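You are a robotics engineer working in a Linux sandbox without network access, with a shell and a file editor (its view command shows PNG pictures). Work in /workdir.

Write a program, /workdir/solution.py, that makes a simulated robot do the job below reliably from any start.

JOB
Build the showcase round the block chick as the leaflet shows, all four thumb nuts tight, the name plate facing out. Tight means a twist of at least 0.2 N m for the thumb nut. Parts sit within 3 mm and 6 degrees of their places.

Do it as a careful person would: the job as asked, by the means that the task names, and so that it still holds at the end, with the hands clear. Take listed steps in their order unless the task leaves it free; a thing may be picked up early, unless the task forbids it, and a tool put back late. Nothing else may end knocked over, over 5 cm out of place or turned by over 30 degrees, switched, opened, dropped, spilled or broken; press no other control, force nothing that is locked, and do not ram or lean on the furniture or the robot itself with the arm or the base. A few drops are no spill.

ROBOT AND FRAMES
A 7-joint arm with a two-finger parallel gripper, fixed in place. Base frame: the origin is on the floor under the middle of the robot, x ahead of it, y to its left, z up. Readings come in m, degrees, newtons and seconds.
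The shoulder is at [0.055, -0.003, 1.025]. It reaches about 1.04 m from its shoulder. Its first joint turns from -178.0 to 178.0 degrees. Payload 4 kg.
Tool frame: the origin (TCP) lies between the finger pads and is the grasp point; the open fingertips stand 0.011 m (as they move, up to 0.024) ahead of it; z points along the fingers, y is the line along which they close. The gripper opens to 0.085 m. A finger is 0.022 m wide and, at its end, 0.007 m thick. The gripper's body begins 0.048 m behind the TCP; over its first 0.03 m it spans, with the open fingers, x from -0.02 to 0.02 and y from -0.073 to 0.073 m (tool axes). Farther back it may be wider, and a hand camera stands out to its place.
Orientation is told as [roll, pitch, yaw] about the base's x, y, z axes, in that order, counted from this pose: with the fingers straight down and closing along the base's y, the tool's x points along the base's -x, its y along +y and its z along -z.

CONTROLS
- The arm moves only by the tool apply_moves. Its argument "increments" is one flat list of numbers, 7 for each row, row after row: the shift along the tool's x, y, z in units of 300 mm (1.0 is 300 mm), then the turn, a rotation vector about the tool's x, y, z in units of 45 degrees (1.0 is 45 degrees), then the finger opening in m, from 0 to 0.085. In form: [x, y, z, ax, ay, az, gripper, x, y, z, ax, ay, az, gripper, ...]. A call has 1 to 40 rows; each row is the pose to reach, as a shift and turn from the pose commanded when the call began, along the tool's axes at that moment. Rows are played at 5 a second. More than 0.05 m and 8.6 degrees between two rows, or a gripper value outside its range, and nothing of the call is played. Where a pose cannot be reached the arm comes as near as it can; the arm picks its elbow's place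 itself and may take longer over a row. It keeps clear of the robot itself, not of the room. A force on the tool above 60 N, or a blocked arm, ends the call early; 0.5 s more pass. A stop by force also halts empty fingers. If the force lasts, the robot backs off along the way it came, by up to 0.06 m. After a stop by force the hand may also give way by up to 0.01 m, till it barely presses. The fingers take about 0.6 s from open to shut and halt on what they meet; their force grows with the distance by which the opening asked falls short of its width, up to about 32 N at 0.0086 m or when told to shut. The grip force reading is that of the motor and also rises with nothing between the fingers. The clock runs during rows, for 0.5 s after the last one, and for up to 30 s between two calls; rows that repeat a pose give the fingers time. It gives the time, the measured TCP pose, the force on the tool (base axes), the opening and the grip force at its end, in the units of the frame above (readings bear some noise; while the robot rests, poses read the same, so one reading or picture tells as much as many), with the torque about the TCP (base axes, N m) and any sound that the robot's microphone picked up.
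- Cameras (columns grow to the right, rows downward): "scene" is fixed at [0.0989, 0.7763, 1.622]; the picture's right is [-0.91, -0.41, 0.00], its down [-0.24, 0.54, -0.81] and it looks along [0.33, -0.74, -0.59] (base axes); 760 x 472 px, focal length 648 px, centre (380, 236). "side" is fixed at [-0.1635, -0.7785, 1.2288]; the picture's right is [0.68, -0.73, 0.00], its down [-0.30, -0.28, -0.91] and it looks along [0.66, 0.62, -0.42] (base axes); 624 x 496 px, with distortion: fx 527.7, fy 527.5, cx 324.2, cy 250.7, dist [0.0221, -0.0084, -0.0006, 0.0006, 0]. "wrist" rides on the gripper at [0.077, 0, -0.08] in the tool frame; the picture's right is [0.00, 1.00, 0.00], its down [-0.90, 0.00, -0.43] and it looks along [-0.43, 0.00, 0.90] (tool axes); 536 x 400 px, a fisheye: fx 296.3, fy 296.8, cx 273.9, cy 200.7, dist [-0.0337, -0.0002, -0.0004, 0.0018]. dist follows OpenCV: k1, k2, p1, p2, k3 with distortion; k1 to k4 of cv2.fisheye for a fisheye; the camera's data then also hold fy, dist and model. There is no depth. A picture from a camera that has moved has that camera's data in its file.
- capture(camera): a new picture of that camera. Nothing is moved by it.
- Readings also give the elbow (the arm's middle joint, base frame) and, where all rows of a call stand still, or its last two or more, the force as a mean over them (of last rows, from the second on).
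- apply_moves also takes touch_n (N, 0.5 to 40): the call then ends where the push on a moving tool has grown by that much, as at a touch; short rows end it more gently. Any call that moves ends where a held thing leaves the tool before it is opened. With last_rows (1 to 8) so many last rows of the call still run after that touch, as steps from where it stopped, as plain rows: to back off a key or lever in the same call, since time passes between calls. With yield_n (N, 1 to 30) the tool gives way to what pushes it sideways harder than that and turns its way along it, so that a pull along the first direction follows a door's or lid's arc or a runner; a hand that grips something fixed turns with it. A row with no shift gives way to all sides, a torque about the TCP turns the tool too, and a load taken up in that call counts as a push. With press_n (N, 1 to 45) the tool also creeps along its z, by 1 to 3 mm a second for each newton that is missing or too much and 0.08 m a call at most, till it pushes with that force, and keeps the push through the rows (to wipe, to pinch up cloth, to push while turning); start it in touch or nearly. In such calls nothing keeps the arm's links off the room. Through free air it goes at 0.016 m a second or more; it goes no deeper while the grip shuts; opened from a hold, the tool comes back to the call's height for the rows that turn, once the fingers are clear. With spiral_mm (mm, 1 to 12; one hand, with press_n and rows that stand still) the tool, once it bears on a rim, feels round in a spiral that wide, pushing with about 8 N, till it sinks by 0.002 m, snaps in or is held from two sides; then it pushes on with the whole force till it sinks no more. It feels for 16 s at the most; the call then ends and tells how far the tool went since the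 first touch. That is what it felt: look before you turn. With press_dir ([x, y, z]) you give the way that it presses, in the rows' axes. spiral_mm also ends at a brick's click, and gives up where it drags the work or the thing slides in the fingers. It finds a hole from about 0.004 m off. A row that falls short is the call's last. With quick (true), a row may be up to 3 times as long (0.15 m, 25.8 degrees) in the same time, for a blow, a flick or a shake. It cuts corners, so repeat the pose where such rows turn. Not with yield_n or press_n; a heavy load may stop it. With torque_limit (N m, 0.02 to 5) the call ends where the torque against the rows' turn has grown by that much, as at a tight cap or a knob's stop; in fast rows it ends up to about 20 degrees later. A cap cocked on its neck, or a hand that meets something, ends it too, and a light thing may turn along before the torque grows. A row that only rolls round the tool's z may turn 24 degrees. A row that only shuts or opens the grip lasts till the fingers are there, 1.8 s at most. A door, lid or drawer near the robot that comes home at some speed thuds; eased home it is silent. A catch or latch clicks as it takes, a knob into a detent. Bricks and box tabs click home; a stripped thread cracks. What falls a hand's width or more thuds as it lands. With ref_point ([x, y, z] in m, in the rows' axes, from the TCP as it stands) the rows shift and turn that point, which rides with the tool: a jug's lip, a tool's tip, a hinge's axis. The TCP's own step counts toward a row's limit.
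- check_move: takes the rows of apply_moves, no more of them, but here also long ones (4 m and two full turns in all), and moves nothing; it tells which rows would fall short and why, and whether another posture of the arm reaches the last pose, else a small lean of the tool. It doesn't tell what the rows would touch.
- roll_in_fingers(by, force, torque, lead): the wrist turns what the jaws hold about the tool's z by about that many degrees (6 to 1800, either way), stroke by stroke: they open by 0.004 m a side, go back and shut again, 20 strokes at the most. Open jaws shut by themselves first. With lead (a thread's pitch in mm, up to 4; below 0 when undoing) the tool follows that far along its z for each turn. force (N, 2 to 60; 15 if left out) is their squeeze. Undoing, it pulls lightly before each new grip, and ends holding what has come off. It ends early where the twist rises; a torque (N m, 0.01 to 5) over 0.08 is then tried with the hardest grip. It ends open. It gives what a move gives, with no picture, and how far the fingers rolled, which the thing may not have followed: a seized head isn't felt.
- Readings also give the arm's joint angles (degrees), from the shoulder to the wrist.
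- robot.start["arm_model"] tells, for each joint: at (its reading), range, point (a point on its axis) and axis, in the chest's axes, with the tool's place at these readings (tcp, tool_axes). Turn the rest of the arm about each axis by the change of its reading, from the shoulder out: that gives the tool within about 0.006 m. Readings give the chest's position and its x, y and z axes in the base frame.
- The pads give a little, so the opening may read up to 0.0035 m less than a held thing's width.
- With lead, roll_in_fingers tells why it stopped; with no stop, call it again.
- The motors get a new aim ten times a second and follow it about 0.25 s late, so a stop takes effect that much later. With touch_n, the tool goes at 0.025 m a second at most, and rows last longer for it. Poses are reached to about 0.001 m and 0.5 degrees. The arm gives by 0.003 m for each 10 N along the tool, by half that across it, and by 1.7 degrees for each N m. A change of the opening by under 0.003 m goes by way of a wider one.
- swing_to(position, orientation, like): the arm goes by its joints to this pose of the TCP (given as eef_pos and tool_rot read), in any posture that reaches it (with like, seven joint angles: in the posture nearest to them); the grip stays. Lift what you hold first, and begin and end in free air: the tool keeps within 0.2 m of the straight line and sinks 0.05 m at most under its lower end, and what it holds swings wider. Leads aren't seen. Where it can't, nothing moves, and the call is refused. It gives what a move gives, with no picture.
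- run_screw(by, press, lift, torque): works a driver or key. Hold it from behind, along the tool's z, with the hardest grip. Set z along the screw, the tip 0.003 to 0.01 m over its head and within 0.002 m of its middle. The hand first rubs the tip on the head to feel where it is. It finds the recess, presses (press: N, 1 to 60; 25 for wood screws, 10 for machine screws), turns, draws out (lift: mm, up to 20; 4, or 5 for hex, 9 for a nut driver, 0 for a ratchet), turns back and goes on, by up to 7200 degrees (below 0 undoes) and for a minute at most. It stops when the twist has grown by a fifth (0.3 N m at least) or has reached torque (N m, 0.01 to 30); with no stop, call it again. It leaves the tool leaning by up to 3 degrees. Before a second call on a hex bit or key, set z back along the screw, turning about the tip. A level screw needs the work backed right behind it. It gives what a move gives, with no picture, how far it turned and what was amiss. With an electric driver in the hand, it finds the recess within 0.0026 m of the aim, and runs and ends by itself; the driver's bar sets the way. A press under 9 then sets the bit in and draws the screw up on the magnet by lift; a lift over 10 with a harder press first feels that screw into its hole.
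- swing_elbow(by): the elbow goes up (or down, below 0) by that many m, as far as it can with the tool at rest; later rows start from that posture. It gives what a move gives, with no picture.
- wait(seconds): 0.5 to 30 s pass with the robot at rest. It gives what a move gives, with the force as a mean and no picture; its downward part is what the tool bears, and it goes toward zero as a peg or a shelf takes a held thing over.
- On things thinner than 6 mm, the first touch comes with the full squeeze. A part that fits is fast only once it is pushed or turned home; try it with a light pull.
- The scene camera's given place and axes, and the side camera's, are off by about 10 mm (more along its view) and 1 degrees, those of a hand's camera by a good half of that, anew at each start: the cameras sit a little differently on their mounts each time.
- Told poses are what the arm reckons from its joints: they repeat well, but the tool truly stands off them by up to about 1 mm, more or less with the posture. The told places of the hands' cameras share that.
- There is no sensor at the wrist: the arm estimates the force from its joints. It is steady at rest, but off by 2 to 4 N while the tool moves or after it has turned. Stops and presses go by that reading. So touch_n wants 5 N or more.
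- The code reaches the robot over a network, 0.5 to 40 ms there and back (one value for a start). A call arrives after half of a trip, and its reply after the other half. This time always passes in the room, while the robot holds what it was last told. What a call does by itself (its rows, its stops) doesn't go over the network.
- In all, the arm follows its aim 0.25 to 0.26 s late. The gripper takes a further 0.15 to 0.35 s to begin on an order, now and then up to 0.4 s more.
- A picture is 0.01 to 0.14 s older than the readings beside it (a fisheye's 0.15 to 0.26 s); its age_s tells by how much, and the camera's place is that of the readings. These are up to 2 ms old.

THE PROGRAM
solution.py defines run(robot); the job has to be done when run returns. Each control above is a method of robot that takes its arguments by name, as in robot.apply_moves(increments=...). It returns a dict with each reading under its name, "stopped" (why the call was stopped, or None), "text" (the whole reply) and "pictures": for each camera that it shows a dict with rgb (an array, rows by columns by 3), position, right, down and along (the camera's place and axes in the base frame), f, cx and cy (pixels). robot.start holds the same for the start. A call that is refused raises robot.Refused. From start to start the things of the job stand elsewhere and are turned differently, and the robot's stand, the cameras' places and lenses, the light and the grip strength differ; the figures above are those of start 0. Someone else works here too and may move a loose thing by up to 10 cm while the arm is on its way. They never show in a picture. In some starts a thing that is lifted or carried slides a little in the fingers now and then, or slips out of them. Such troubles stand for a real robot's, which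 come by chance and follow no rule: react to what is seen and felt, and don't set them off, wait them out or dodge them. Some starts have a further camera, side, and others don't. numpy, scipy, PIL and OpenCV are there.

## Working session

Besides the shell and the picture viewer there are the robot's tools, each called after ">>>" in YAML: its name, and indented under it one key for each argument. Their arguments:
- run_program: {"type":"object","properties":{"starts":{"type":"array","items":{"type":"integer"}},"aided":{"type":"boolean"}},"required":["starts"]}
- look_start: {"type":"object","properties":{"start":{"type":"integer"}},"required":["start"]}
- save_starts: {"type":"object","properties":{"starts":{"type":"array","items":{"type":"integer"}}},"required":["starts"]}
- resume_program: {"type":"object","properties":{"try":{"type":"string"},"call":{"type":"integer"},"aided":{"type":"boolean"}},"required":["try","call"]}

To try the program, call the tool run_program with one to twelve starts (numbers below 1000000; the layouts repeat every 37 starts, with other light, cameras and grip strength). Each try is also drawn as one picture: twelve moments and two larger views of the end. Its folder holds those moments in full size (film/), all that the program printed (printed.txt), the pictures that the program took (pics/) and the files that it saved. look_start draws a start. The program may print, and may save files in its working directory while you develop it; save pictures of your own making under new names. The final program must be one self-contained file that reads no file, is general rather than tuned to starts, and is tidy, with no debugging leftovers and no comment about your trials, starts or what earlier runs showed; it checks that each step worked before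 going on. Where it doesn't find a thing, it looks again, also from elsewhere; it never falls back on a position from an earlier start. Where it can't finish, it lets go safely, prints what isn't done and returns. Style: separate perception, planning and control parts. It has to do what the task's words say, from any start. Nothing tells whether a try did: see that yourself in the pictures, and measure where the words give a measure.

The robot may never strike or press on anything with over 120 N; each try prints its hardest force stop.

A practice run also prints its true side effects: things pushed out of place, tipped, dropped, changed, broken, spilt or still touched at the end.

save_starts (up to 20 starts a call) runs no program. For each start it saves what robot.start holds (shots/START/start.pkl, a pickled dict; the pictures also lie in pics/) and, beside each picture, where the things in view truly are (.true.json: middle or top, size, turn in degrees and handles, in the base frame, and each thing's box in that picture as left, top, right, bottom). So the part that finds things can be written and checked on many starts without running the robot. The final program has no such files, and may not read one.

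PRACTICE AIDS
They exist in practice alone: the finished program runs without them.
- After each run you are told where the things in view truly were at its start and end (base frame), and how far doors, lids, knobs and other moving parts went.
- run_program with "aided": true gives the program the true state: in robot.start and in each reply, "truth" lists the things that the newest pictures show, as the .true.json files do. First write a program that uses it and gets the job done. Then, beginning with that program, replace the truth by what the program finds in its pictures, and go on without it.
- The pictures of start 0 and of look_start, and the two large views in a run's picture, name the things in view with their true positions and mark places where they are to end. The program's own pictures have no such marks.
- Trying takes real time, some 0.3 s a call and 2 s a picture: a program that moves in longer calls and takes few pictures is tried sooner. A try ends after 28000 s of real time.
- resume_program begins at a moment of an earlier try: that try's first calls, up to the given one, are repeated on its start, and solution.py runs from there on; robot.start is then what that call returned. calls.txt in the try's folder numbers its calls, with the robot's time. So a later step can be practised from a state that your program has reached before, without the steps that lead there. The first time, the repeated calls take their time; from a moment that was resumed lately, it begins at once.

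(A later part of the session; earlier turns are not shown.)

```bash
cd /workdir; cat src/60_job.py
```

```text
# ======================================================================== the job

# Where the camera looks in the tray's frame (m), the hand's heading against the tray, and its lean.
SURVEY = [(-0.24, 0, 0, 15), (0.08, -0.03, 0, -15), (0.3, 0, -10, 10), (0.3, -0.04, -90, 15), (0.1, -0.04, -90, 15),
          (-0.1, -0.04, -90, 10), (-0.3, -0.04, -90, 15), (-0.28, 0, -160, 5), (-0.04, 0, -180, -15), (0.2, 0, -180, 20)]
# Where a part that stands on the rim of its seat is tried next (mm).
PROBES = [(0, 0), (0, 0), (1.1, 0), (0, 1.1), (-1.1, 0), (0, -1.1), (1.3, 1.3), (-1.3, -1.3), (-1.3, 1.3), (1.3, -1.3)]
RACK_PROBES = [0, 0.8, -0.8, 1.6, -1.6, 2.4, -2.4]
TRIES = 8
THREAD_PITCH = 1.0 * MM
FULL_TURN = 2300  # enough to bring a nut down on the lid
STROKE = 276
JAMMED, FIRM_TWIST, TIGHT = 0.9, 0.4, 0.22  # N m
NUT_TRAVEL = 5.5 * MM


class Unfinished(Exception):
    """The job can't go on."""


class OffTheRod(Exception):
    """The fingers don't find the nut that was left on a rod."""


class Builder:
    def __init__(self, robot):
        self.robot, self.arm = robot, Arm(robot)
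        self.scene = Scene(rough_tray(robot.start["pictures"]["scene"]))
        self.planned, self.done = [], []
        self.lost, self.just_found, self.setbacks = [], None, 0

    def room(self, but=None):
        return Room(self.scene, self.scene.without(but))

    def spots(self, part):
        return spot_targets(Room(self.scene, self.scene.without(part) + self.planned), part)

    def look(self):
        return self.arm.look(self.scene.camera)

    # ---------------------------------------------------------------- finding things

    def view_from(self, target, heading, lean, height):
        arm, room = self.arm, self.room()
        with suppress(OutOfReach):
            arm.travel(room, room.over(viewpoint(target, heading, lean, height), arm.load), None if arm.part else WIDEST)
        return self.look()

    def views_round(self, target, height):
        heading, turn = yaw_of(self.arm.tool), -np.sign(self.arm.roll + 0.1)
        return (self.view_from(target, heading + turn * angle, lean, height) for angle, lean in ((0, 20), (45, -5), (90, 10)))

    def tour(self, shift=0.0):
        tray = self.scene.tray.pose
        stations = [(carry(tray, (u + shift, v + shift, 0)), yaw_of(tray) + heading, lean, 0.31) for u, v, heading, lean in SURVEY]
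        ends = [abs(roll_of(viewpoint(*stations[k])) - self.arm.roll) for k in (0, -1)]
        return [self.view_from(*station) for station in stations[::1 if ends[0] < ends[1] else -1]]

    def survey(self):
        scene = self.scene
        for shift in (0, 0.03, -0.03):
            views = self.tour(shift)
            if not scene.calibrated:
                scene.calibrate(views)
            if scene.calibrated:
                first_sight = not scene.parts
                scene.take_stock(views)
                if first_sight:
                    scene.recalibrate(views)
                if not scene.missing():
                    return scene.add_holders()
        raise Unfinished("not found: " + ", ".join(shape.name for shape in scene.missing()))

    def search(self, part):
        """Finds a part anew: round the place where it was last seen, then all over the tray."""
        scene = self.scene
        views = list(self.views_round(np.array([*part.position[:2], scene.tray.position[2]]), 0.33 if part.riders else 0.27))
        for shift in (0, 0.03, None):
            if scene.find_again(part, views):
                break
            if shift is None:
                raise Unfinished(f"the {part.shape.name} can't be found")
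            views = views[:3] + self.tour(shift)
        if part.fallen:
            scene.find_again(part, views + list(self.views_round(part.middle, 0.22)))
        self.just_found = part

    def seen_in(self, seat, shape):
        """The pose at which pictures show a part in its seat: from where the hand is, else from other sides."""
        scene, base_seen = self.scene, False
        for last in (False, True):
            for view in chain([self.look()], self.views_round(carry(scene.base.pose, seat.local[:3, 3]), 0.24)):
                base_seen |= scene.confirm(scene.base, view)
                place = scene.sight(shape, seat.local, view)
                if place is not None:
                    return place
            if base_seen or last:
                raise Setback("it isn't in its place")
            self.search(scene.base)

    # ---------------------------------------------------------------- taking and leaving a part

    def grasp(self, part, grasp, opening, settled=None):
        """Brings the fingers round the part, where a last picture shows it, and shuts them on it.

        settled: the grasp once the part has come round to the pads, if they meet it askew.
        """
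        arm, scene, width = self.arm, self.scene, GRIPS[part.shape].width
        if grasp is None:
            raise Setback("there is no room to grasp it")
        arm.travel(self.room(), stand_off(footing(scene, part) @ grasp), opening)
        view = self.look()
        if not scene.confirm(part, view) and part is not self.just_found:
            raise Setback("it isn't where it was")
        if part.shape is PLATE and lettering(part, view) < 0.08:
            scene.plate_back = -scene.plate_back
            raise Setback("its lettering isn't on this side")
        self.just_found, goal = None, footing(scene, part) @ grasp
        arm.move(backed(goal, STAND_OFF - 0.015))
        if not any(arm.feel(goal, 0.005, 8) or distance(arm.tool, goal) < 1.5 * MM for _ in range(2)):
            arm.move(backed(arm.command, STAND_OFF))
            raise Setback("something is in the fingers' way")
        arm.set_grip(0.0)
        if not max(width - 4 * MM, width / 2) < arm.opening < (opening if part.fallen else width + 3 * MM):
            arm.release(opening)
            raise Setback("the fingers didn't shut on it")
        miss = inverse(arm.tool) @ goal
        miss = pose(miss[:3, 3] * (1, 0, 1)) @ about("y", turn_between(arm.tool, goal)[1])
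        part.home = part.home if part.fallen else part.pose
        arm.hold(part, miss @ inverse(grasp if settled is None else settled))

    def placing(self, part, targets):
        return best_placing(self.room(part), GRIPS[part.shape], inverse(self.arm.in_hand), targets, self.arm.roll)

    def hover(self, targets):
        """Carries the held part over the best of the targets, and gives the pose at which it is to be left."""
        arm, part = self.arm, self.arm.part
        _, number, turn = self.placing(part, targets)
        place = part.home if turn is None else targets[number][0] @ turn
        for _ in range(3):
            arm.travel(self.room(part), raised(place, 0.045) @ inverse(arm.in_hand))
            before = part.pose
            if not arm.look_at_load(self.look()) or mismatch(part.shape, before, part.pose) < 6 * MM:
                break
        return place

    def set_down(self, targets=None):
        """Leaves the held part on a free spot; a pane, the lid and the name plate where they came from."""
        arm, part = self.arm, self.arm.part
        place = self.hover([] if part.shape in (PANE, LID, PLATE) else targets or self.spots(part))
        rack = HOLDERS[part.shape].height if part.shape in (PANE, PLATE) else np.inf
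        for probe in RACK_PROBES:
            if self.sink(place @ pose((0, probe * MM, 0)), -1.5 * MM, 3 * MM, 6, 4 * MM) < 0.6 * rack:
                arm.release(GRIPS[part.shape].released)
                part.pose, part.fallen = place, tilt_of(place) > 45
                return
            arm.move(raised(arm.command, 0.012))
        raise Setback("it doesn't go into the rack")

    def regrip(self, pane, target):
        """Stands the held pane on the mat, where slack fingers keep it upright, and takes it anew by the middle of its top."""
        arm, slack = self.arm, GRIPS[PANE].width + 5 * MM
        place = self.hover(self.spots(pane))
        spare = carry(place @ inverse(arm.in_hand), hand_corners(0, 0))[..., 2].min() - place[2, 3] - 3 * MM
        self.sink(place, -np.clip(spare, 1.5 * MM, 0.045), 3 * MM, 12, -np.inf)
        for _ in range(3):
            pane.pose = place
            grasp = best_grasp(self.room(pane), pane, target, arm.roll)[1]
            if grasp is None:
                raise Setback("there is no room to grasp it")
            if (place @ grasp)[:3, 1] @ arm.tool[:3, 1] < 0:
                grasp = about("z", 180) @ grasp
            arm.let_be()
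            arm.set_grip(slack)
            arrived = arm.play(way_to_top(place, arm.command, place @ grasp) + [place @ grasp])
            arm.set_grip(0.0)
            if not arrived or arm.opening < GRIPS[PANE].width / 2:
                arm.release(GRIPS[PANE].released)
                raise Setback("it got out from between the fingers")
            arm.hold(pane, inverse(arm.tool) @ place)
            before, place = place, see_between_fingers(pane, self.look(), self.scene.without(pane))
            arm.hold(pane, inverse(arm.tool) @ place)
            if distance(before, place) < 5 * MM:
                break

    def pick_up(self, part):
        """Pinches a fallen part where the fingers can get at it, and lifts it gently.

        Gives the places that it can be taken to: upright ones, or for a post or a nut that can't be stood up at once, others.
        """
        arm, spots = self.arm, self.spots(part)
        ways = [(spots, steepest) for steepest in (60, STEEPEST) if tilt_of(part.pose) < 140 or part.shape is not NUT]
        if part.shape is POST:
            ways.insert(2 if part.pinches else 1, (lying_targets(self.room(part), part), 120))
        if part.shape is NUT:
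            ways += [(lying_targets(self.room(part), part), 180), ([(turned_over(NUT, spot), 0) for spot, _ in spots], 180)]
        for targets, steepest in ways:
            plan = best_pinch(self.scene, part, targets, steepest)
            if plan:
                break
        else:
            raise Setback("it lies where the fingers can't get at it")
        part.pose, before, after, opening = plan
        part.pinches.append(part.pose @ before)
        inward = (part.middle - (part.pose @ before)[:3, 3]) * (1, 1, 0)
        self.grasp(part, before, opening, after)
        askew = np.linalg.norm(turn_between(before, after))
        arm.move(shifted(arm.command, 0.07 * UP + inward / np.linalg.norm(inward) * askew * 0.5 * MM), 0.007)
        return targets

    def relocate(self, part):
        if part.fallen:
            return self.set_down(self.pick_up(part))
        self.grasp(part, *best_grasp(self.room(part), part, self.spots(part), self.arm.roll)[1:])
        self.set_down()

    def fetch(self, part, seat):
        """Takes the part for its seat. A fallen one is first stood up, a small one that lies awkwardly moved to a free spot."""
        scene = self.scene
        target = [(scene.base.pose @ seat.local, seat.depth + 5 * MM)]
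        for _ in range(6):
            if part.fallen and part.shape is PANE:
                self.pick_up(part)
            if part.held:
                return self.regrip(part, target)
            if not part.fallen:
                cost, grasp, opening = best_grasp(self.room(part), part, target, self.arm.roll, plain=part.shape is NUT)
                steady = tilt_of(part.pose) < 4 and not scene.on_rim(part)
                if part.shape not in (NUT, BEARING, CHICK) or (steady and cost < 6):
                    return self.grasp(part, grasp, opening)
            self.relocate(part)
        raise Setback("there is no room to grasp it")

    # ---------------------------------------------------------------- putting a part in

    def aim(self, part, seat, turn):
        """Looks at the held part and at its seat from close by, and gives the seat's pose."""
        arm, scene, room = self.arm, self.scene, self.room(part)
        tool = raised(scene.base.pose @ seat.local @ turn, seat.depth + 0.04) @ inverse(arm.in_hand)
        if part.shape is not PLATE:
            tool = room.over(shifted(tool, carry(about("z", yaw_of(tool)), (0.03, 0, 0))), arm.load)
        arm.travel(room, tool)
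        view = self.look()
        if not arm.look_at_load(view) and self.setbacks < 2:
            raise Setback("it can't be made out in the fingers")
        slid = distance(arm.in_hand, arm.taken_as) > (2.5 if part.shape is NUT else 12) * MM
        if slid or np.linalg.norm(turn_between(arm.in_hand, arm.taken_as)) > 8:
            raise Setback("it has slid in the fingers")
        place = scene.locate(seat, view)
        if place is None:
            self.lost.append(scene.base)
            raise Setback("its seat isn't where it was")
        return place @ turn

    def sink(self, place, level, step, force, enough):
        """Lowers the held part towards a pose, to a level over it; gives the height that it reached.

        After a touch it pushes again, till it is down far enough or that gains nothing.
        """
        arm, part, up = self.arm, self.arm.part, place[:3, 2] if tilt_of(place) < 45 else UP

        def height():
            return (part.position - place[:3, 3]) @ up

        for push in range(6):
            before = height()
            levels = np.linspace(before, level, 2 + int(abs(before - level) / step))[1:]
            rows = [reaching(shifted(place, each * up) @ inverse(arm.in_hand), foot_of(arm.load)) for each in levels]
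            if arm.play(rows, touch_n=force) or height() < enough or (push and before - height() < MM):
                break
        return height()

    def lower(self, part, place, depth):
        """Lowers the held part into its seat; False if it stands on something or is turned in the fingers by that."""
        arm, home = self.arm, 30 * MM if part.shape in (POST, PANE) else min(8 * MM, 0.55 * depth)

        def turned():
            return part.shape in (POST, PANE, LID) and arm.load_has_turned(self.look(), self.scene.without(part))

        if part.shape in (POST, PANE):
            if self.sink(place, depth - 7 * MM, 2 * MM, 6, depth - 5 * MM) > depth - 4 * MM or turned():
                return False
            self.sink(place, -2 * MM, 4 * MM, 10, 3 * MM)
        elif self.sink(place, -2 * MM, 2 * MM, 6 if part.shape in (NUT, LID) else 8, min(2 * MM, home)) > home and part.shape is PLATE:
            arm.seek()
        return part.position[2] - place[2, 3] < home and not turned()

    def insert(self, part, seat):
        """Puts the held part into its seat, trying round about where it doesn't go in at once."""
        arm = self.arm
        turn = self.placing(part, [(self.scene.base.pose @ seat.local, seat.depth + 5 * MM)])[2]
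        if turn is None:
            raise Setback("it can't be put in as it is held")
        for probe in PROBES:
            place = self.aim(part, seat, turn) @ pose((*np.multiply(probe, MM), 0))
            margin = 26 * MM if part.shape is PANE else 8 * MM
            entry = reaching(place @ pose((seat.depth + margin) * UP) @ inverse(arm.in_hand), foot_of(arm.load))
            arm.travel(self.room(part), entry)
            if self.lower(part, place, seat.depth):
                return
            if part.shape is NUT:
                self.turn_nut(part, -20, 0)  # frees a thread that has caught
            arm.move(reaching(raised(arm.command, entry[2, 3] - arm.command[2, 3]), foot_of(arm.load)), 0.01)
        raise Setback("it doesn't go in")

    # ---------------------------------------------------------------- the nuts

    def turn_nut(self, nut, angle, press):
        """Turns the held nut clockwise about its own axis, pressed down a little."""
        start = self.arm.command
        self.arm.play([raised(swung(start, -each, nut.position), -press - THREAD_PITCH * each / 360)
                       for each in np.linspace(0, angle, int(abs(angle) / 8) + 2)], torque_limit=JAMMED)

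    def run_down(self, place, turned):
        """Spins the nut down its rod with a light grip, in long strokes, and tightens it; False if it doesn't get tight."""
        arm, grip = self.arm, GRIPS[NUT]
        light, slack = grip.width - 5 * MM, grip.width + 8 * MM
        tool = raised(place, -THREAD_PITCH * turned / 360) @ grip.grasp(0, 3.5 * MM, 0, 0)
        tool = swung(tool, STROKE / 2 - roll_of(tool), place[:3, 3])
        arm.travel(self.room(), reaching(raised(tool, 0.015), np.zeros(3)), grip.released)
        if not any(arm.feel(tool, 0.005, 8) or distance(arm.tool, tool) < 2 * MM for _ in range(2)):
            raise OffTheRod
        arm.set_grip(light)
        while turned < 2 * FULL_TURN:
            if abs(arm.opening - grip.width) > 3 * MM:
                raise OffTheRod
            stroke = min(STROKE, FULL_TURN + 20 - turned) if turned < FULL_TURN else STROKE
            free = arm.spin(stroke, torque_limit=JAMMED)
            turned += stroke
            if turned >= FULL_TURN or not free:
                arm.spin(min(-1, arm.roll - 90), regrip=slack)
                if self.tighten(slack):
                    return True
            arm.grip = light
            arm.spin(min(-1, arm.roll - STROKE / 2), THREAD_PITCH * stroke / 360 * (turned < FULL_TURN), regrip=slack)
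        return False

    def tighten(self, slack):
        """Twists the nut till several strokes have met enough torque. They are short, as the reading drifts in long ones."""
        stops = 0
        self.arm.twist(36, slack, FIRM_TWIST)
        for stroke in range(12):
            stops += self.arm.twist(12, slack, TIGHT)
            if stops == 4 or (stroke == 5 and not stops):
                break
        return stops == 4

    def screw(self, place, turned):
        try:
            return self.run_down(place, turned)
        finally:
            self.arm.release(GRIPS[NUT].released)

    # ---------------------------------------------------------------- the steps

    def persist(self, part, action):
        """Tries an action on a part till it works. After a setback it sets down what it can, and looks for what is lost."""
        for self.setbacks in range(TRIES):
            try:
                if self.arm.part and self.arm.part.shape is not PANE:
                    self.set_down()
                while self.lost:
                    if not self.lost[-1].held:
                        self.search(self.lost[-1])
                    self.lost.pop()
                return action()
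            except (Setback, self.robot.Refused) as setback:
                print(f"{part.shape.name}: {setback}; trying again")
                if part in self.scene.parts and part not in self.lost:
                    self.lost.insert(0, part)
        raise Unfinished(f"the {part.shape.name} went wrong {TRIES} times")

    def make_room(self):
        """Slides the base to where all of the job is in reach, after moving small parts that would be in the way."""
        scene = self.scene
        place, in_the_way = best_base_place(scene)
        case = finished_case(place)
        for nut in scene.all(NUT):
            room = Room(scene, [scene.tray, *scene.holders, *scene.all(PLATE), *case])
            later = 0 if nut in in_the_way else best_grasp(room, nut, spot_targets(room, nut), 0)[0]
            if later > 5 and best_grasp(self.room(nut), nut, self.spots(nut), 0)[0] < later - 2:
                in_the_way.append(nut)
        self.planned = case[:1]
        for part in in_the_way:
            self.persist(part, lambda: self.relocate(part))
        self.planned, origin = [], scene.base.pose
        if distance(place, origin) > 5 * MM:
            self.persist(scene.base, lambda: self.slide_base(origin, place))

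    def slide_base(self, origin, place):
        """Slides the base by its pin, unless it is no longer where the move was planned from."""
        base, arm, grip = self.scene.base, self.arm, GRIPS[BASE]
        if distance(base.pose, origin) > 5 * MM:
            return
        room, grasps = self.room(base), [grip.grasp(heading, *grip.styles[0][2:]) for heading in grip.headings]
        costs = [room.cost(base.pose @ grasp, 0.03, grip.width, NOTHING) + abs(roll_of(base.pose @ grasp) - arm.roll) / 300
                 for grasp in grasps]
        self.grasp(base, grasps[np.argmin(costs)], 0.03)
        arm.feel(shifted(arm.command, (place[:3, 3] - base.position) * (1, 1, 0)), 0.004, 20)
        arm.release(0.04)
        self.search(base)

    def mount(self, part, seat):
        """Takes a part to its seat, leaves it there, and sees that it is in."""
        arm, scene, turned = self.arm, self.scene, 0
        self.fetch(part, seat)
        try:
            self.insert(part, seat)
            if part.shape is NUT:
                turned = np.clip(arm.roll + STROKE / 2, 120, STROKE)
                self.turn_nut(part, turned, MM)
        except Slip:
            if np.linalg.norm((scene.base.pose @ seat.local)[:2, 3] - part.position[:2]) > 0.04:
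                raise
        arm.release(GRIPS[part.shape].released)
        place = self.seen_in(seat, part.shape)
        scene.parts.remove(part)
        scene.base.riders.append((part.shape, raised(seat.local, -NUT_TRAVEL if part.shape is NUT else 0)))
        return place, turned

    def fill(self, seat, part):
        """Mounts the part, and screws it down if it is a nut; False if that doesn't get tight."""
        for _ in range(3):
            place, turned = self.persist(part, lambda: self.mount(part, seat))
            with suppress(OffTheRod):
                return part.shape is not NUT or self.persist(part, lambda: self.screw(place, turned))
            print("nut: it isn't on its rod; trying again")
            self.scene.base.riders.pop()
            self.scene.parts.append(part)
            self.lost.append(part)
        raise Unfinished("a nut doesn't stay on its rod")

    def build(self):
        self.survey()
        self.make_room()
        for shape, seats in LEAFLET:
            for seat in sorted(seats, key=lambda seat: -np.linalg.norm(carry(self.scene.base.pose, seat.local[:3, 3]) - SHOULDER)):
                part = min(self.scene.all(shape), key=lambda part: np.linalg.norm(part.position - SHOULDER))
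                if self.fill(seat, part):
                    self.done.append(seat)

    def withdraw(self):
        """Sets a part that is still held down, and takes the hand clear of the work."""
        arm = self.arm
        if arm.part:
            self.set_down()
        arm.move(reaching(raised(self.room().over(arm.command), 0.06), np.zeros(3)))


def run(robot):
    builder = Builder(robot)
    try:
        builder.build()
    except (Unfinished, Setback, robot.Refused) as trouble:
        print(f"Stopped: {trouble}.")
    try:
        builder.withdraw()
    except (Setback, robot.Refused) as trouble:
        print(f"The hand couldn't withdraw: {trouble}.")
    undone = [shape.name for shape, seats in LEAFLET for seat in seats if seat not in builder.done]
    print(f"Not in place or not tight: {', '.join(undone)}." if undone else "The showcase is built.")
```

>>> run_program:
  starts: [66,149,120,148,135,154,126,108,158,121,123,133]
  aided: true

```text
start 66: the program ran to its end; ended at 83 s after 61 calls; force stops 0; side effects: none; picture: runs/028_start66/film.png
truly, at the start (base frame, m): showcase base middle [0.544, 0.311, 0.816], turned -45.0 degrees; thrust bearing middle [0.566, 0.102, 0.754], turned -123.0 degrees; red turntable middle [0.675, 0.004, 0.762], turned -45.0 degrees; block chick middle [0.564, -0.005, 0.766], turned -129.0 degrees; showcase lid middle [0.771, 0.127, 0.765], turned -45.0 degrees; slotted post middle [0.329, 0.336, 0.799], turned -45.0 degrees; clear pane middle [0.244, 0.442, 0.797], turned -45.0 degrees; slotted post middle [0.378, 0.385, 0.799], turned -45.0 degrees; clear pane middle [0.286, 0.484, 0.797], turned -45.0 degrees; slotted post middle [0.428, 0.435, 0.799], turned -45.0 degrees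; clear pane middle [0.329, 0.527, 0.797], turned -45.0 degrees; slotted post middle [0.477, 0.484, 0.799], turned -45.0 degrees; clear pane middle [0.371, 0.569, 0.797], turned -45.0 degrees; name plate middle [0.707, 0.262, 0.763], turned -45.0 degrees; thumb nut middle [0.637, 0.209, 0.756], turned -141.0 degrees; thumb nut middle [0.391, 0.224, 0.756], turned 154.0 degrees
truly, at the end (base frame, m): showcase base middle [0.544, 0.311, 0.816], turned -45.0 degrees; thrust bearing middle [0.566, 0.102, 0.754], turned -123.0 degrees; red turntable middle [0.675, 0.004, 0.762], turned -45.0 degrees; block chick middle [0.564, -0.005, 0.766], turned -129.0 degrees; showcase lid middle [0.771, 0.127, 0.765], turned -45.0 degrees; slotted post middle [0.329, 0.336, 0.799], turned -45.0 degrees; clear pane middle [0.244, 0.442, 0.797], turned -45.0 degrees; slotted post middle [0.378, 0.385, 0.799], turned -45.0 degrees; clear pane middle [0.286, 0.484, 0.797], turned -45.0 degrees; slotted post middle [0.428, 0.435, 0.799], turned -45.0 degrees; clear pane middle [0.329, 0.527, 0.797], turned -45.0 degrees; slotted post middle [0.477, 0.484, 0.799], turned -45.0 degrees; clear pane middle [0.371, 0.569, 0.797], turned -45.0 degrees; name plate middle [0.707, 0.262, 0.763], turned -45.0 degrees; thumb nut middle [0.637, 0.209, 0.756], turned -141.0 degrees; thumb nut middle [0.391, 0.224, 0.756], turned 154.0 degrees
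Stopped: not found: pane.
Not in place or not tight: bearing, turntable, chick, post, post, post, post, pane, pane, pane, pane, lid, nut, nut, nut, nut, name plate.

start 149: the program ran to its end; ended at 372 s after 282 calls; force stops 0; side effects: case platter was dropped, not set down; case nut2 was dropped, not set down; case nut0 was dropped, not set down; case nut3 was dropped, not set down; case nut1 was dropped, not set down; picture: runs/028_start149/film.png
truly, at the start (base frame, m): showcase base middle [0.58, 0.346, 0.816], turned -45.0 degrees; thrust bearing middle [0.462, 0.159, 0.745], turned 43.0 degrees; red turntable middle [0.724, 0.01, 0.762], turned 77.0 degrees; block chick middle [0.64, 0.099, 0.776], turned 116.0 degrees; showcase lid middle [0.806, 0.163, 0.765], turned -45.0 degrees; slotted post middle [0.364, 0.371, 0.799], turned -45.0 degrees; clear pane middle [0.279, 0.477, 0.797], turned -45.0 degrees; slotted post middle [0.414, 0.421, 0.799], turned -45.0 degrees; clear pane middle [0.322, 0.52, 0.797], turned -45.0 degrees; slotted post middle [0.463, 0.47, 0.799], turned -45.0 degrees; clear pane middle [0.364, 0.562, 0.797], turned -45.0 degrees; slotted post middle [0.513, 0.52, 0.799], turned -45.0 degrees; clear pane middle [0.407, 0.605, 0.797], turned -45.0 degrees; name plate middle [0.742, 0.297, 0.763], turned -45.0 degrees; thumb nut middle [0.257, 0.451, 0.756], turned 92.0 degrees; thumb nut middle [0.326, 0.297, 0.747], turned 67.0 degrees
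truly, at the end (base frame, m): showcase base middle [0.58, 0.346, 0.816], turned -45.0 degrees; thrust bearing middle [0.462, 0.159, 0.745], turned 43.0 degrees; red turntable middle [0.661, 0.166, 0.767], turned 78.0 degrees; block chick middle [0.639, 0.096, 0.776], turned 120.0 degrees; showcase lid middle [0.806, 0.163, 0.765], turned -45.0 degrees; slotted post middle [0.364, 0.371, 0.799], turned -45.0 degrees; clear pane middle [0.279, 0.477, 0.797], turned -45.0 degrees; slotted post middle [0.414, 0.421, 0.799], turned -45.0 degrees; clear pane middle [0.322, 0.52, 0.797], turned -45.0 degrees; slotted post middle [0.463, 0.47, 0.799], turned -45.0 degrees; clear pane middle [0.364, 0.562, 0.797], turned -45.0 degrees; slotted post middle [0.513, 0.52, 0.799], turned -45.0 degrees; clear pane middle [0.407, 0.605, 0.797], turned -45.0 degrees; name plate middle [0.743, 0.296, 0.763], turned -45.0 degrees; thumb nut middle [0.263, 0.45, 0.756], turned 88.0 degrees; thumb nut middle [0.534, 0.341, 0.778], turned 68.0 degrees
  return _methods._mean(a, axis=axis, dtype=dtype,
  ret = ret.dtype.type(ret / rcount)
Not in place or not tight: bearing, turntable, chick, post, post, post, post, pane, pane, pane, pane, lid, nut, nut, nut, nut, name plate.

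start 120: the program ran to its end; ended at 388 s after 308 calls; force stops 0; side effects: case nut2 was dropped, not set down; case nut3 was dropped, not set down; case nut1 was dropped, not set down; case nut0 was dropped, not set down; picture: runs/028_start120/film.png
truly, at the start (base frame, m): showcase base middle [0.544, 0.382, 0.816], turned -45.0 degrees; thrust bearing middle [0.416, 0.32, 0.754], turned 38.0 degrees; red turntable middle [0.675, 0.074, 0.762], turned -45.0 degrees; block chick middle [0.655, 0.29, 0.776], turned 3.0 degrees; showcase lid middle [0.771, 0.198, 0.765], turned -45.0 degrees; slotted post middle [0.329, 0.407, 0.799], turned -45.0 degrees; clear pane middle [0.244, 0.513, 0.797], turned -45.0 degrees; slotted post middle [0.378, 0.456, 0.799], turned -45.0 degrees; clear pane middle [0.286, 0.555, 0.797], turned -45.0 degrees; slotted post middle [0.428, 0.506, 0.799], turned -45.0 degrees; clear pane middle [0.329, 0.598, 0.797], turned -45.0 degrees; slotted post middle [0.477, 0.555, 0.799], turned -45.0 degrees; clear pane middle [0.371, 0.64, 0.797], turned -45.0 degrees; name plate middle [0.707, 0.332, 0.763], turned -45.0 degrees; thumb nut middle [0.511, 0.123, 0.747], turned -123.0 degrees; thumb nut middle [0.168, 0.462, 0.747], turned -162.0 degrees
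truly, at the end (base frame, m): showcase base middle [0.544, 0.382, 0.816], turned -45.0 degrees; thrust bearing middle [0.416, 0.32, 0.754], turned 38.0 degrees; red turntable middle [0.674, 0.076, 0.762], turned -45.0 degrees; block chick middle [0.572, 0.373, 0.798], turned 2.0 degrees; showcase lid middle [0.771, 0.198, 0.765], turned -45.0 degrees; slotted post middle [0.329, 0.407, 0.799], turned -45.0 degrees; clear pane middle [0.244, 0.513, 0.797], turned -45.0 degrees; slotted post middle [0.378, 0.456, 0.799], turned -45.0 degrees; clear pane middle [0.286, 0.555, 0.797], turned -45.0 degrees; slotted post middle [0.428, 0.506, 0.799], turned -45.0 degrees; clear pane middle [0.329, 0.598, 0.797], turned -45.0 degrees; slotted post middle [0.477, 0.555, 0.799], turned -45.0 degrees; clear pane middle [0.371, 0.64, 0.797], turned -45.0 degrees; name plate middle [0.707, 0.332, 0.763], turned -45.0 degrees; thumb nut middle [0.538, 0.329, 0.778], turned 139.0 degrees; thumb nut middle [0.167, 0.461, 0.747], turned -166.0 degrees
Not in place or not tight: bearing, turntable, chick, post, post, post, post, pane, pane, pane, pane, lid, nut, nut, nut, nut, name plate.

start 148: the program ran to its end; ended at 81 s after 61 calls; force stops 0; side effects: none; picture: runs/028_start148/film.png
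truly, at the start (base frame, m): showcase base middle [0.485, -0.189, 0.816], turned 7.0 degrees; thrust bearing middle [0.469, -0.358, 0.754], turned 166.0 degrees; red turntable middle [0.38, -0.525, 0.762], turned -90.0 degrees; block chick middle [0.532, -0.373, 0.776], turned 7.0 degrees; showcase lid middle [0.535, -0.505, 0.765], turned -90.0 degrees; slotted post middle [0.37, -0.045, 0.799], turned -90.0 degrees; clear pane middle [0.385, 0.09, 0.797], turned -90.0 degrees; slotted post middle [0.44, -0.045, 0.799], turned -90.0 degrees; clear pane middle [0.445, 0.09, 0.797], turned -90.0 degrees; slotted post middle [0.51, -0.045, 0.799], turned -90.0 degrees; clear pane middle [0.505, 0.09, 0.797], turned -90.0 degrees; slotted post middle [0.58, -0.045, 0.799], turned -90.0 degrees; clear pane middle [0.565, 0.09, 0.797], turned -90.0 degrees; name plate middle [0.585, -0.365, 0.763], turned -90.0 degrees; thumb nut middle [0.297, -0.384, 0.747], turned 74.0 degrees; thumb nut middle [0.289, -0.276, 0.747], turned 69.0 degrees
truly, at the end (base frame, m): showcase base middle [0.485, -0.189, 0.816], turned 7.0 degrees; thrust bearing middle [0.469, -0.358, 0.754], turned 166.0 degrees; red turntable middle [0.38, -0.525, 0.762], turned -90.0 degrees; block chick middle [0.532, -0.373, 0.776], turned 7.0 degrees; showcase lid middle [0.535, -0.505, 0.765], turned -90.0 degrees; slotted post middle [0.37, -0.045, 0.799], turned -90.0 degrees; clear pane middle [0.385, 0.09, 0.797], turned -90.0 degrees; slotted post middle [0.44, -0.045, 0.799], turned -90.0 degrees; clear pane middle [0.445, 0.09, 0.797], turned -90.0 degrees; slotted post middle [0.51, -0.045, 0.799], turned -90.0 degrees; clear pane middle [0.505, 0.09, 0.797], turned -90.0 degrees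; slotted post middle [0.58, -0.045, 0.799], turned -90.0 degrees; clear pane middle [0.565, 0.09, 0.797], turned -90.0 degrees; name plate middle [0.585, -0.365, 0.763], turned -90.0 degrees; thumb nut middle [0.297, -0.384, 0.747], turned 74.0 degrees; thumb nut middle [0.289, -0.276, 0.747], turned 69.0 degrees
Stopped: not found: pane.
Not in place or not tight: bearing, turntable, chick, post, post, post, post, pane, pane, pane, pane, lid, nut, nut, nut, nut, name plate.

start 135: the program ran to its end; ended at 425 s after 344 calls; force stops 0; side effects: case nut3 was dropped, not set down; case nut1 was dropped, not set down; case platter was dropped, not set down; case nut0 was dropped, not set down; case nut2 was dropped, not set down; case plate was dropped, not set down; picture: runs/028_start135/film.png
truly, at the start (base frame, m): showcase base middle [0.438, 0.346, 0.816], turned -45.0 degrees; thrust bearing middle [0.463, 0.104, 0.754], turned -143.0 degrees; red turntable middle [0.569, 0.039, 0.762], turned -45.0 degrees; block chick middle [0.505, 0.223, 0.776], turned -162.0 degrees; showcase lid middle [0.665, 0.163, 0.765], turned -45.0 degrees; slotted post middle [0.223, 0.371, 0.799], turned -45.0 degrees; clear pane middle [0.138, 0.477, 0.797], turned -45.0 degrees; slotted post middle [0.272, 0.421, 0.799], turned -45.0 degrees; clear pane middle [0.18, 0.52, 0.797], turned -45.0 degrees; slotted post middle [0.322, 0.47, 0.799], turned -45.0 degrees; clear pane middle [0.223, 0.562, 0.797], turned -45.0 degrees; slotted post middle [0.371, 0.52, 0.799], turned -45.0 degrees; clear pane middle [0.265, 0.605, 0.797], turned -45.0 degrees; name plate middle [0.601, 0.297, 0.763], turned -45.0 degrees; thumb nut middle [0.389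, 0.109, 0.75], turned 106.0 degrees; thumb nut middle [0.258, 0.308, 0.756], turned 52.0 degrees
truly, at the end (base frame, m): showcase base middle [0.438, 0.346, 0.816], turned -45.0 degrees; thrust bearing middle [0.463, 0.104, 0.754], turned -135.0 degrees; red turntable middle [0.532, 0.28, 0.775], turned -95.0 degrees; block chick middle [0.457, 0.327, 0.798], turned -154.0 degrees; showcase lid middle [0.665, 0.163, 0.765], turned -45.0 degrees; slotted post middle [0.223, 0.371, 0.799], turned -45.0 degrees; clear pane middle [0.138, 0.477, 0.797], turned -45.0 degrees; slotted post middle [0.272, 0.421, 0.799], turned -45.0 degrees; clear pane middle [0.18, 0.52, 0.797], turned -45.0 degrees; slotted post middle [0.322, 0.47, 0.799], turned -45.0 degrees; clear pane middle [0.223, 0.562, 0.797], turned -45.0 degrees; slotted post middle [0.371, 0.52, 0.799], turned -45.0 degrees; clear pane middle [0.265, 0.605, 0.797], turned -45.0 degrees; name plate middle [0.602, 0.296, 0.763], turned -44.0 degrees; thumb nut middle [0.432, 0.306, 0.784], turned 125.0 degrees; thumb nut middle [0.376, 0.32, 0.778], turned -131.0 degrees
Not in place or not tight: bearing, turntable, chick, post, post, post, post, pane, pane, pane, pane, lid, nut, nut, nut, nut, name plate.

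start 154: the program ran to its end; ended at 776 s after 350 calls; force stops 0; side effects: case nut1 was dropped, not set down; case platter was dropped, not set down; case nut3 was dropped, not set down; case nut0 was dropped, not set down; case nut2 was dropped, not set down; picture: runs/028_start154/film.png
truly, at the start (base frame, m): showcase base middle [0.58, 0.346, 0.816], turned -45.0 degrees; thrust bearing middle [0.501, 0.231, 0.754], turned 55.0 degrees; red turntable middle [0.711, 0.039, 0.762], turned -45.0 degrees; block chick middle [0.7, 0.25, 0.776], turned -37.0 degrees; showcase lid middle [0.806, 0.163, 0.765], turned -45.0 degrees; slotted post middle [0.364, 0.371, 0.799], turned -45.0 degrees; clear pane middle [0.279, 0.477, 0.797], turned -45.0 degrees; slotted post middle [0.414, 0.421, 0.799], turned -45.0 degrees; clear pane middle [0.322, 0.52, 0.797], turned -45.0 degrees; slotted post middle [0.463, 0.47, 0.799], turned -45.0 degrees; clear pane middle [0.364, 0.562, 0.797], turned -45.0 degrees; slotted post middle [0.513, 0.52, 0.799], turned -45.0 degrees; clear pane middle [0.407, 0.605, 0.797], turned -45.0 degrees; name plate middle [0.742, 0.297, 0.763], turned -45.0 degrees; thumb nut middle [0.618, 0.17, 0.756], turned -148.0 degrees; thumb nut middle [0.206, 0.42, 0.747], turned -110.0 degrees
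truly, at the end (base frame, m): showcase base middle [0.58, 0.346, 0.816], turned -45.0 degrees; thrust bearing middle [0.474, 0.244, 0.754], turned 56.0 degrees; red turntable middle [0.711, 0.038, 0.762], turned -45.0 degrees; block chick middle [0.616, 0.313, 0.798], turned -46.0 degrees; showcase lid middle [0.806, 0.163, 0.765], turned -45.0 degrees; slotted post middle [0.364, 0.371, 0.799], turned -48.0 degrees; clear pane middle [0.279, 0.477, 0.797], turned -45.0 degrees; slotted post middle [0.414, 0.421, 0.799], turned -45.0 degrees; clear pane middle [0.322, 0.52, 0.797], turned -45.0 degrees; slotted post middle [0.463, 0.47, 0.799], turned -45.0 degrees; clear pane middle [0.364, 0.562, 0.797], turned -45.0 degrees; slotted post middle [0.513, 0.52, 0.799], turned -45.0 degrees; clear pane middle [0.407, 0.605, 0.797], turned -45.0 degrees; name plate middle [0.623, 0.371, 0.773], turned -77.0 degrees; thumb nut middle [0.628, 0.184, 0.756], turned 111.0 degrees; thumb nut middle [0.386, 0.382, 0.759], turned -104.0 degrees
nut: row 1 steps farther than a row can; nothing moved; trying again
nut: it slipped out of the fingers; trying again
nut: it isn't where it was; trying again
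nut: it slipped out of the fingers; trying again
ABORT time

start 126: the program ran to its end; ended at 335 s after 263 calls; force stops 0; side effects: case nut1 was dropped, not set down; case nut2 was dropped, not set down; case nut0 was dropped, not set down; case nut3 was dropped, not set down; case plate was dropped, not set down; picture: runs/028_start126/film.png
truly, at the start (base frame, m): showcase base middle [0.58, 0.276, 0.816], turned -45.0 degrees; thrust bearing middle [0.554, 0.088, 0.754], turned -19.0 degrees; red turntable middle [0.724, -0.054, 0.762], turned 138.0 degrees; block chick middle [0.416, 0.144, 0.771], turned -77.0 degrees; showcase lid middle [0.806, 0.092, 0.765], turned -45.0 degrees; slotted post middle [0.364, 0.301, 0.799], turned -45.0 degrees; clear pane middle [0.279, 0.407, 0.797], turned -45.0 degrees; slotted post middle [0.414, 0.35, 0.799], turned -45.0 degrees; clear pane middle [0.322, 0.449, 0.797], turned -45.0 degrees; slotted post middle [0.463, 0.4, 0.799], turned -45.0 degrees; clear pane middle [0.364, 0.491, 0.797], turned -45.0 degrees; slotted post middle [0.513, 0.449, 0.799], turned -45.0 degrees; clear pane middle [0.407, 0.534, 0.797], turned -45.0 degrees; name plate middle [0.742, 0.226, 0.763], turned -45.0 degrees; thumb nut middle [0.545, 0.422, 0.756], turned 162.0 degrees; thumb nut middle [0.365, 0.201, 0.747], turned -106.0 degrees
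truly, at the end (base frame, m): showcase base middle [0.58, 0.276, 0.816], turned -45.0 degrees; thrust bearing middle [0.554, 0.087, 0.754], turned -11.0 degrees; red turntable middle [0.725, -0.055, 0.762], turned 138.0 degrees; block chick middle [0.473, 0.173, 0.776], turned -73.0 degrees; showcase lid middle [0.806, 0.092, 0.765], turned -45.0 degrees; slotted post middle [0.364, 0.301, 0.799], turned -45.0 degrees; clear pane middle [0.279, 0.407, 0.797], turned -45.0 degrees; slotted post middle [0.414, 0.35, 0.799], turned -45.0 degrees; clear pane middle [0.322, 0.449, 0.797], turned -45.0 degrees; slotted post middle [0.463, 0.4, 0.799], turned -45.0 degrees; clear pane middle [0.364, 0.491, 0.797], turned -45.0 degrees; slotted post middle [0.513, 0.449, 0.799], turned -45.0 degrees; clear pane middle [0.407, 0.534, 0.797], turned -45.0 degrees; name plate middle [0.627, 0.259, 0.785], turned -41.0 degrees; thumb nut middle [0.58, 0.309, 0.778], turned 158.0 degrees; thumb nut middle [0.409, 0.271, 0.756], turned 102.0 degrees
Not in place or not tight: bearing, turntable, chick, post, post, post, post, pane, pane, pane, pane, lid, nut, nut, nut, nut, name plate.

start 108: the program ran to its end; ended at 82 s after 61 calls; force stops 0; side effects: none; picture: runs/028_start108/film.png
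truly, at the start (base frame, m): showcase base middle [0.505, -0.065, 0.816], turned -90.0 degrees; thrust bearing middle [0.417, -0.215, 0.754], turned -171.0 degrees; red turntable middle [0.371, -0.37, 0.762], turned 13.0 degrees; block chick middle [0.348, -0.133, 0.776], turned 35.0 degrees; showcase lid middle [0.535, -0.355, 0.765], turned -90.0 degrees; slotted post middle [0.37, 0.105, 0.799], turned -90.0 degrees; clear pane middle [0.385, 0.24, 0.797], turned -90.0 degrees; slotted post middle [0.44, 0.105, 0.799], turned -90.0 degrees; clear pane middle [0.445, 0.24, 0.797], turned -90.0 degrees; slotted post middle [0.51, 0.105, 0.799], turned -90.0 degrees; clear pane middle [0.505, 0.24, 0.797], turned -90.0 degrees; slotted post middle [0.58, 0.105, 0.799], turned -90.0 degrees; clear pane middle [0.565, 0.24, 0.797], turned -90.0 degrees; name plate middle [0.585, -0.215, 0.763], turned -90.0 degrees; thumb nut middle [0.301, -0.02, 0.747], turned -113.0 degrees; thumb nut middle [0.449, 0.05, 0.756], turned -82.0 degrees
truly, at the end (base frame, m): showcase base middle [0.505, -0.065, 0.816], turned -90.0 degrees; thrust bearing middle [0.417, -0.215, 0.754], turned -171.0 degrees; red turntable middle [0.371, -0.37, 0.762], turned 13.0 degrees; block chick middle [0.348, -0.133, 0.776], turned 35.0 degrees; showcase lid middle [0.535, -0.355, 0.765], turned -90.0 degrees; slotted post middle [0.37, 0.105, 0.799], turned -90.0 degrees; clear pane middle [0.385, 0.24, 0.797], turned -90.0 degrees; slotted post middle [0.44, 0.105, 0.799], turned -90.0 degrees; clear pane middle [0.445, 0.24, 0.797], turned -90.0 degrees; slotted post middle [0.51, 0.105, 0.799], turned -90.0 degrees; clear pane middle [0.505, 0.24, 0.797], turned -90.0 degrees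; slotted post middle [0.58, 0.105, 0.799], turned -90.0 degrees; clear pane middle [0.565, 0.24, 0.797], turned -90.0 degrees; name plate middle [0.585, -0.215, 0.763], turned -90.0 degrees; thumb nut middle [0.301, -0.02, 0.747], turned -113.0 degrees; thumb nut middle [0.449, 0.05, 0.756], turned -82.0 degrees
Stopped: not found: pane.
Not in place or not tight: bearing, turntable, chick, post, post, post, post, pane, pane, pane, pane, lid, nut, nut, nut, nut, name plate.

start 158: the program ran to its end; ended at 653 s after 358 calls; force stops 0; side effects: case nut0 was dropped, not set down; case nut3 was dropped, not set down; case nut2 was dropped, not set down; case nut1 was dropped, not set down; picture: runs/028_start158/film.png
truly, at the start (base frame, m): showcase base middle [0.505, -0.015, 0.816], turned -90.0 degrees; thrust bearing middle [0.294, -0.194, 0.745], turned -55.0 degrees; red turntable middle [0.38, -0.325, 0.762], turned -90.0 degrees; block chick middle [0.503, -0.179, 0.776], turned 16.0 degrees; showcase lid middle [0.535, -0.305, 0.765], turned -90.0 degrees; slotted post middle [0.37, 0.155, 0.799], turned -90.0 degrees; clear pane middle [0.385, 0.29, 0.797], turned -90.0 degrees; slotted post middle [0.44, 0.155, 0.799], turned -90.0 degrees; clear pane middle [0.445, 0.29, 0.797], turned -90.0 degrees; slotted post middle [0.51, 0.155, 0.799], turned -90.0 degrees; clear pane middle [0.505, 0.29, 0.797], turned -90.0 degrees; slotted post middle [0.58, 0.155, 0.799], turned -90.0 degrees; clear pane middle [0.565, 0.29, 0.797], turned -90.0 degrees; name plate middle [0.585, -0.165, 0.763], turned -90.0 degrees; thumb nut middle [0.333, 0.063, 0.756], turned 123.0 degrees; thumb nut middle [0.403, -0.151, 0.756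], turned 1.0 degrees
truly, at the end (base frame, m): showcase base middle [0.505, -0.015, 0.816], turned -90.0 degrees; thrust bearing middle [0.294, -0.194, 0.745], turned -55.0 degrees; red turntable middle [0.381, -0.324, 0.762], turned -92.0 degrees; block chick middle [0.513, -0.045, 0.798], turned 9.0 degrees; showcase lid middle [0.535, -0.305, 0.765], turned -90.0 degrees; slotted post middle [0.37, 0.155, 0.799], turned -90.0 degrees; clear pane middle [0.385, 0.29, 0.797], turned -90.0 degrees; slotted post middle [0.44, 0.155, 0.799], turned -90.0 degrees; clear pane middle [0.445, 0.29, 0.797], turned -90.0 degrees; slotted post middle [0.51, 0.155, 0.799], turned -90.0 degrees; clear pane middle [0.505, 0.29, 0.797], turned -90.0 degrees; slotted post middle [0.58, 0.155, 0.799], turned -90.0 degrees; clear pane middle [0.565, 0.29, 0.797], turned -90.0 degrees; name plate middle [0.554, -0.043, 0.773], turned -112.0 degrees; thumb nut middle [0.479, 0.001, 0.778], turned 118.0 degrees; thumb nut middle [0.474, -0.04, 0.778], turned -166.0 degrees
nut: row 1 steps farther than a row can; nothing moved; trying again
nut: the arm doesn't get there; trying again
nut: the arm doesn't get there; trying again
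nut: the arm doesn't get there; trying again
nut: the arm doesn't get there; trying again
nut: the arm doesn't get there; trying again
nut: the arm doesn't get there; trying again
nut: the arm doesn't get there; trying again
Not in place or not tight: bearing, turntable, chick, post, post, post, post, pane, pane, pane, pane, lid, nut, nut, nut, nut, name plate.

start 121: the program ran to its end; ended at 545 s after 289 calls; force stops 0; side effects: case nut3 was dropped, not set down; case bearing was dropped, not set down; case nut1 was dropped, not set down; case nut2 was dropped, not set down; picture: runs/028_start121/film.png
truly, at the start (base frame, m): showcase base middle [0.505, -0.015, 0.816], turned -90.0 degrees; thrust bearing middle [0.294, -0.194, 0.745], turned -55.0 degrees; red turntable middle [0.38, -0.325, 0.762], turned -90.0 degrees; block chick middle [0.503, -0.179, 0.776], turned 16.0 degrees; showcase lid middle [0.535, -0.305, 0.765], turned -90.0 degrees; slotted post middle [0.37, 0.155, 0.799], turned -90.0 degrees; clear pane middle [0.385, 0.29, 0.797], turned -90.0 degrees; slotted post middle [0.44, 0.155, 0.799], turned -90.0 degrees; clear pane middle [0.445, 0.29, 0.797], turned -90.0 degrees; slotted post middle [0.51, 0.155, 0.799], turned -90.0 degrees; clear pane middle [0.505, 0.29, 0.797], turned -90.0 degrees; slotted post middle [0.58, 0.155, 0.799], turned -90.0 degrees; clear pane middle [0.565, 0.29, 0.797], turned -90.0 degrees; name plate middle [0.585, -0.165, 0.763], turned -90.0 degrees; thumb nut middle [0.333, 0.063, 0.756], turned 123.0 degrees; thumb nut middle [0.403, -0.151, 0.756], turned 1.0 degrees
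truly, at the end (base frame, m): showcase base middle [0.505, -0.015, 0.816], turned -90.0 degrees; thrust bearing middle [0.472, -0.05, 0.776], turned -50.0 degrees; red turntable middle [0.503, -0.122, 0.776], turned -107.0 degrees; block chick middle [0.57, -0.046, 0.791], turned 149.0 degrees; showcase lid middle [0.535, -0.305, 0.765], turned -90.0 degrees; slotted post middle [0.37, 0.155, 0.799], turned -90.0 degrees; clear pane middle [0.385, 0.29, 0.797], turned -90.0 degrees; slotted post middle [0.44, 0.155, 0.799], turned -90.0 degrees; clear pane middle [0.445, 0.29, 0.797], turned -90.0 degrees; slotted post middle [0.51, 0.155, 0.799], turned -90.0 degrees; clear pane middle [0.505, 0.29, 0.797], turned -90.0 degrees; slotted post middle [0.58, 0.155, 0.799], turned -90.0 degrees; clear pane middle [0.565, 0.29, 0.797], turned -90.0 degrees; name plate middle [0.585, -0.165, 0.763], turned -90.0 degrees; thumb nut middle [0.395, 0.019, 0.759], turned 106.0 degrees; thumb nut middle [0.499, 0.007, 0.784], turned -68.0 degrees
nut: it lies where the fingers can't get at it; trying again
nut: it lies where the fingers can't get at it; trying again
nut: it lies where the fingers can't get at it; trying again
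nut: it lies where the fingers can't get at it; trying again
nut: it isn't where it was; trying again
Not in place or not tight: bearing, turntable, chick, post, post, post, post, pane, pane, pane, pane, lid, nut, nut, nut, nut, name plate.

start 123: the program ran to its end; ended at 365 s after 290 calls; force stops 0; side effects: case nut0 was dropped, not set down; case nut2 was dropped, not set down; case platter was dropped, not set down; case nut3 was dropped, not set down; case plate was dropped, not set down; case bearing was dropped, not set down; picture: runs/028_start123/film.png
truly, at the start (base frame, m): showcase base middle [0.58, 0.346, 0.816], turned -45.0 degrees; thrust bearing middle [0.613, 0.081, 0.754], turned -78.0 degrees; red turntable middle [0.711, 0.039, 0.762], turned -45.0 degrees; block chick middle [0.696, 0.217, 0.776], turned 133.0 degrees; showcase lid middle [0.806, 0.163, 0.765], turned -45.0 degrees; slotted post middle [0.364, 0.371, 0.799], turned -45.0 degrees; clear pane middle [0.279, 0.477, 0.797], turned -45.0 degrees; slotted post middle [0.414, 0.421, 0.799], turned -45.0 degrees; clear pane middle [0.322, 0.52, 0.797], turned -45.0 degrees; slotted post middle [0.463, 0.47, 0.799], turned -45.0 degrees; clear pane middle [0.364, 0.562, 0.797], turned -45.0 degrees; slotted post middle [0.513, 0.52, 0.799], turned -45.0 degrees; clear pane middle [0.407, 0.605, 0.797], turned -45.0 degrees; name plate middle [0.742, 0.297, 0.763], turned -45.0 degrees; thumb nut middle [0.514, 0.45, 0.756], turned -113.0 degrees; thumb nut middle [0.321, 0.294, 0.747], turned -111.0 degrees
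truly, at the end (base frame, m): showcase base middle [0.58, 0.346, 0.816], turned -45.0 degrees; thrust bearing middle [0.593, 0.298, 0.776], turned -82.0 degrees; red turntable middle [0.71, 0.039, 0.762], turned -45.0 degrees; block chick middle [0.697, 0.216, 0.776], turned 133.0 degrees; showcase lid middle [0.806, 0.163, 0.765], turned -45.0 degrees; slotted post middle [0.364, 0.371, 0.799], turned -45.0 degrees; clear pane middle [0.279, 0.477, 0.797], turned -45.0 degrees; slotted post middle [0.414, 0.421, 0.799], turned -45.0 degrees; clear pane middle [0.322, 0.52, 0.797], turned -45.0 degrees; slotted post middle [0.463, 0.47, 0.799], turned -45.0 degrees; clear pane middle [0.364, 0.562, 0.797], turned -45.0 degrees; slotted post middle [0.513, 0.52, 0.799], turned -45.0 degrees; clear pane middle [0.407, 0.605, 0.797], turned -45.0 degrees; name plate middle [0.616, 0.343, 0.785], turned -45.0 degrees; thumb nut middle [0.573, 0.374, 0.778], turned -95.0 degrees; thumb nut middle [0.322, 0.294, 0.747], turned -111.0 degrees
Not in place or not tight: bearing, turntable, chick, post, post, post, post, pane, pane, pane, pane, lid, nut, nut, nut, nut, name plate.

start 133: the program ran to its end; ended at 432 s after 294 calls; force stops 0; side effects: case platter was dropped, not set down; case bearing was dropped, not set down; case nut1 was dropped, not set down; case nut2 was dropped, not set down; case nut3 was dropped, not set down; case plate was dropped, not set down; picture: runs/028_start133/film.png
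truly, at the start (base frame, m): showcase base middle [0.505, -0.165, 0.816], turned -90.0 degrees; thrust bearing middle [0.535, -0.297, 0.754], turned 124.0 degrees; red turntable middle [0.373, -0.46, 0.762], turned -156.0 degrees; block chick middle [0.446, -0.31, 0.776], turned 147.0 degrees; showcase lid middle [0.535, -0.455, 0.765], turned -90.0 degrees; slotted post middle [0.37, 0.005, 0.799], turned -90.0 degrees; clear pane middle [0.385, 0.14, 0.797], turned -90.0 degrees; slotted post middle [0.44, 0.005, 0.799], turned -90.0 degrees; clear pane middle [0.445, 0.14, 0.797], turned -90.0 degrees; slotted post middle [0.51, 0.005, 0.799], turned -90.0 degrees; clear pane middle [0.505, 0.14, 0.797], turned -90.0 degrees; slotted post middle [0.58, 0.005, 0.799], turned -90.0 degrees; clear pane middle [0.565, 0.14, 0.797], turned -90.0 degrees; name plate middle [0.585, -0.315, 0.763], turned -90.0 degrees; thumb nut middle [0.287, -0.069, 0.747], turned -70.0 degrees; thumb nut middle [0.349, 0.118, 0.756], turned 164.0 degrees
truly, at the end (base frame, m): showcase base middle [0.505, -0.165, 0.816], turned -90.0 degrees; thrust bearing middle [0.524, -0.227, 0.776], turned 112.0 degrees; red turntable middle [0.373, -0.461, 0.762], turned -154.0 degrees; block chick middle [0.446, -0.31, 0.776], turned 147.0 degrees; showcase lid middle [0.535, -0.455, 0.765], turned -90.0 degrees; slotted post middle [0.37, 0.005, 0.799], turned -90.0 degrees; clear pane middle [0.385, 0.14, 0.797], turned -90.0 degrees; slotted post middle [0.44, 0.005, 0.799], turned -90.0 degrees; clear pane middle [0.445, 0.14, 0.797], turned -90.0 degrees; slotted post middle [0.51, 0.005, 0.799], turned -90.0 degrees; clear pane middle [0.505, 0.14, 0.797], turned -90.0 degrees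; slotted post middle [0.58, 0.005, 0.799], turned -90.0 degrees; clear pane middle [0.565, 0.14, 0.797], turned -90.0 degrees; name plate middle [0.566, -0.291, 0.772], turned -91.0 degrees; thumb nut middle [0.5, -0.131, 0.778], turned -112.0 degrees; thumb nut middle [0.356, 0.108, 0.756], turned 153.0 degrees
nut: the fingers didn't shut on it; trying again
  return _methods._mean(a, axis=axis, dtype=dtype,
  ret = ret.dtype.type(ret / rcount)
nut: it lies where the fingers can't get at it; trying again
Not in place or not tight: bearing, turntable, chick, post, post, post, post, pane, pane, pane, pane, lid, nut, nut, nut, nut, name plate.
```

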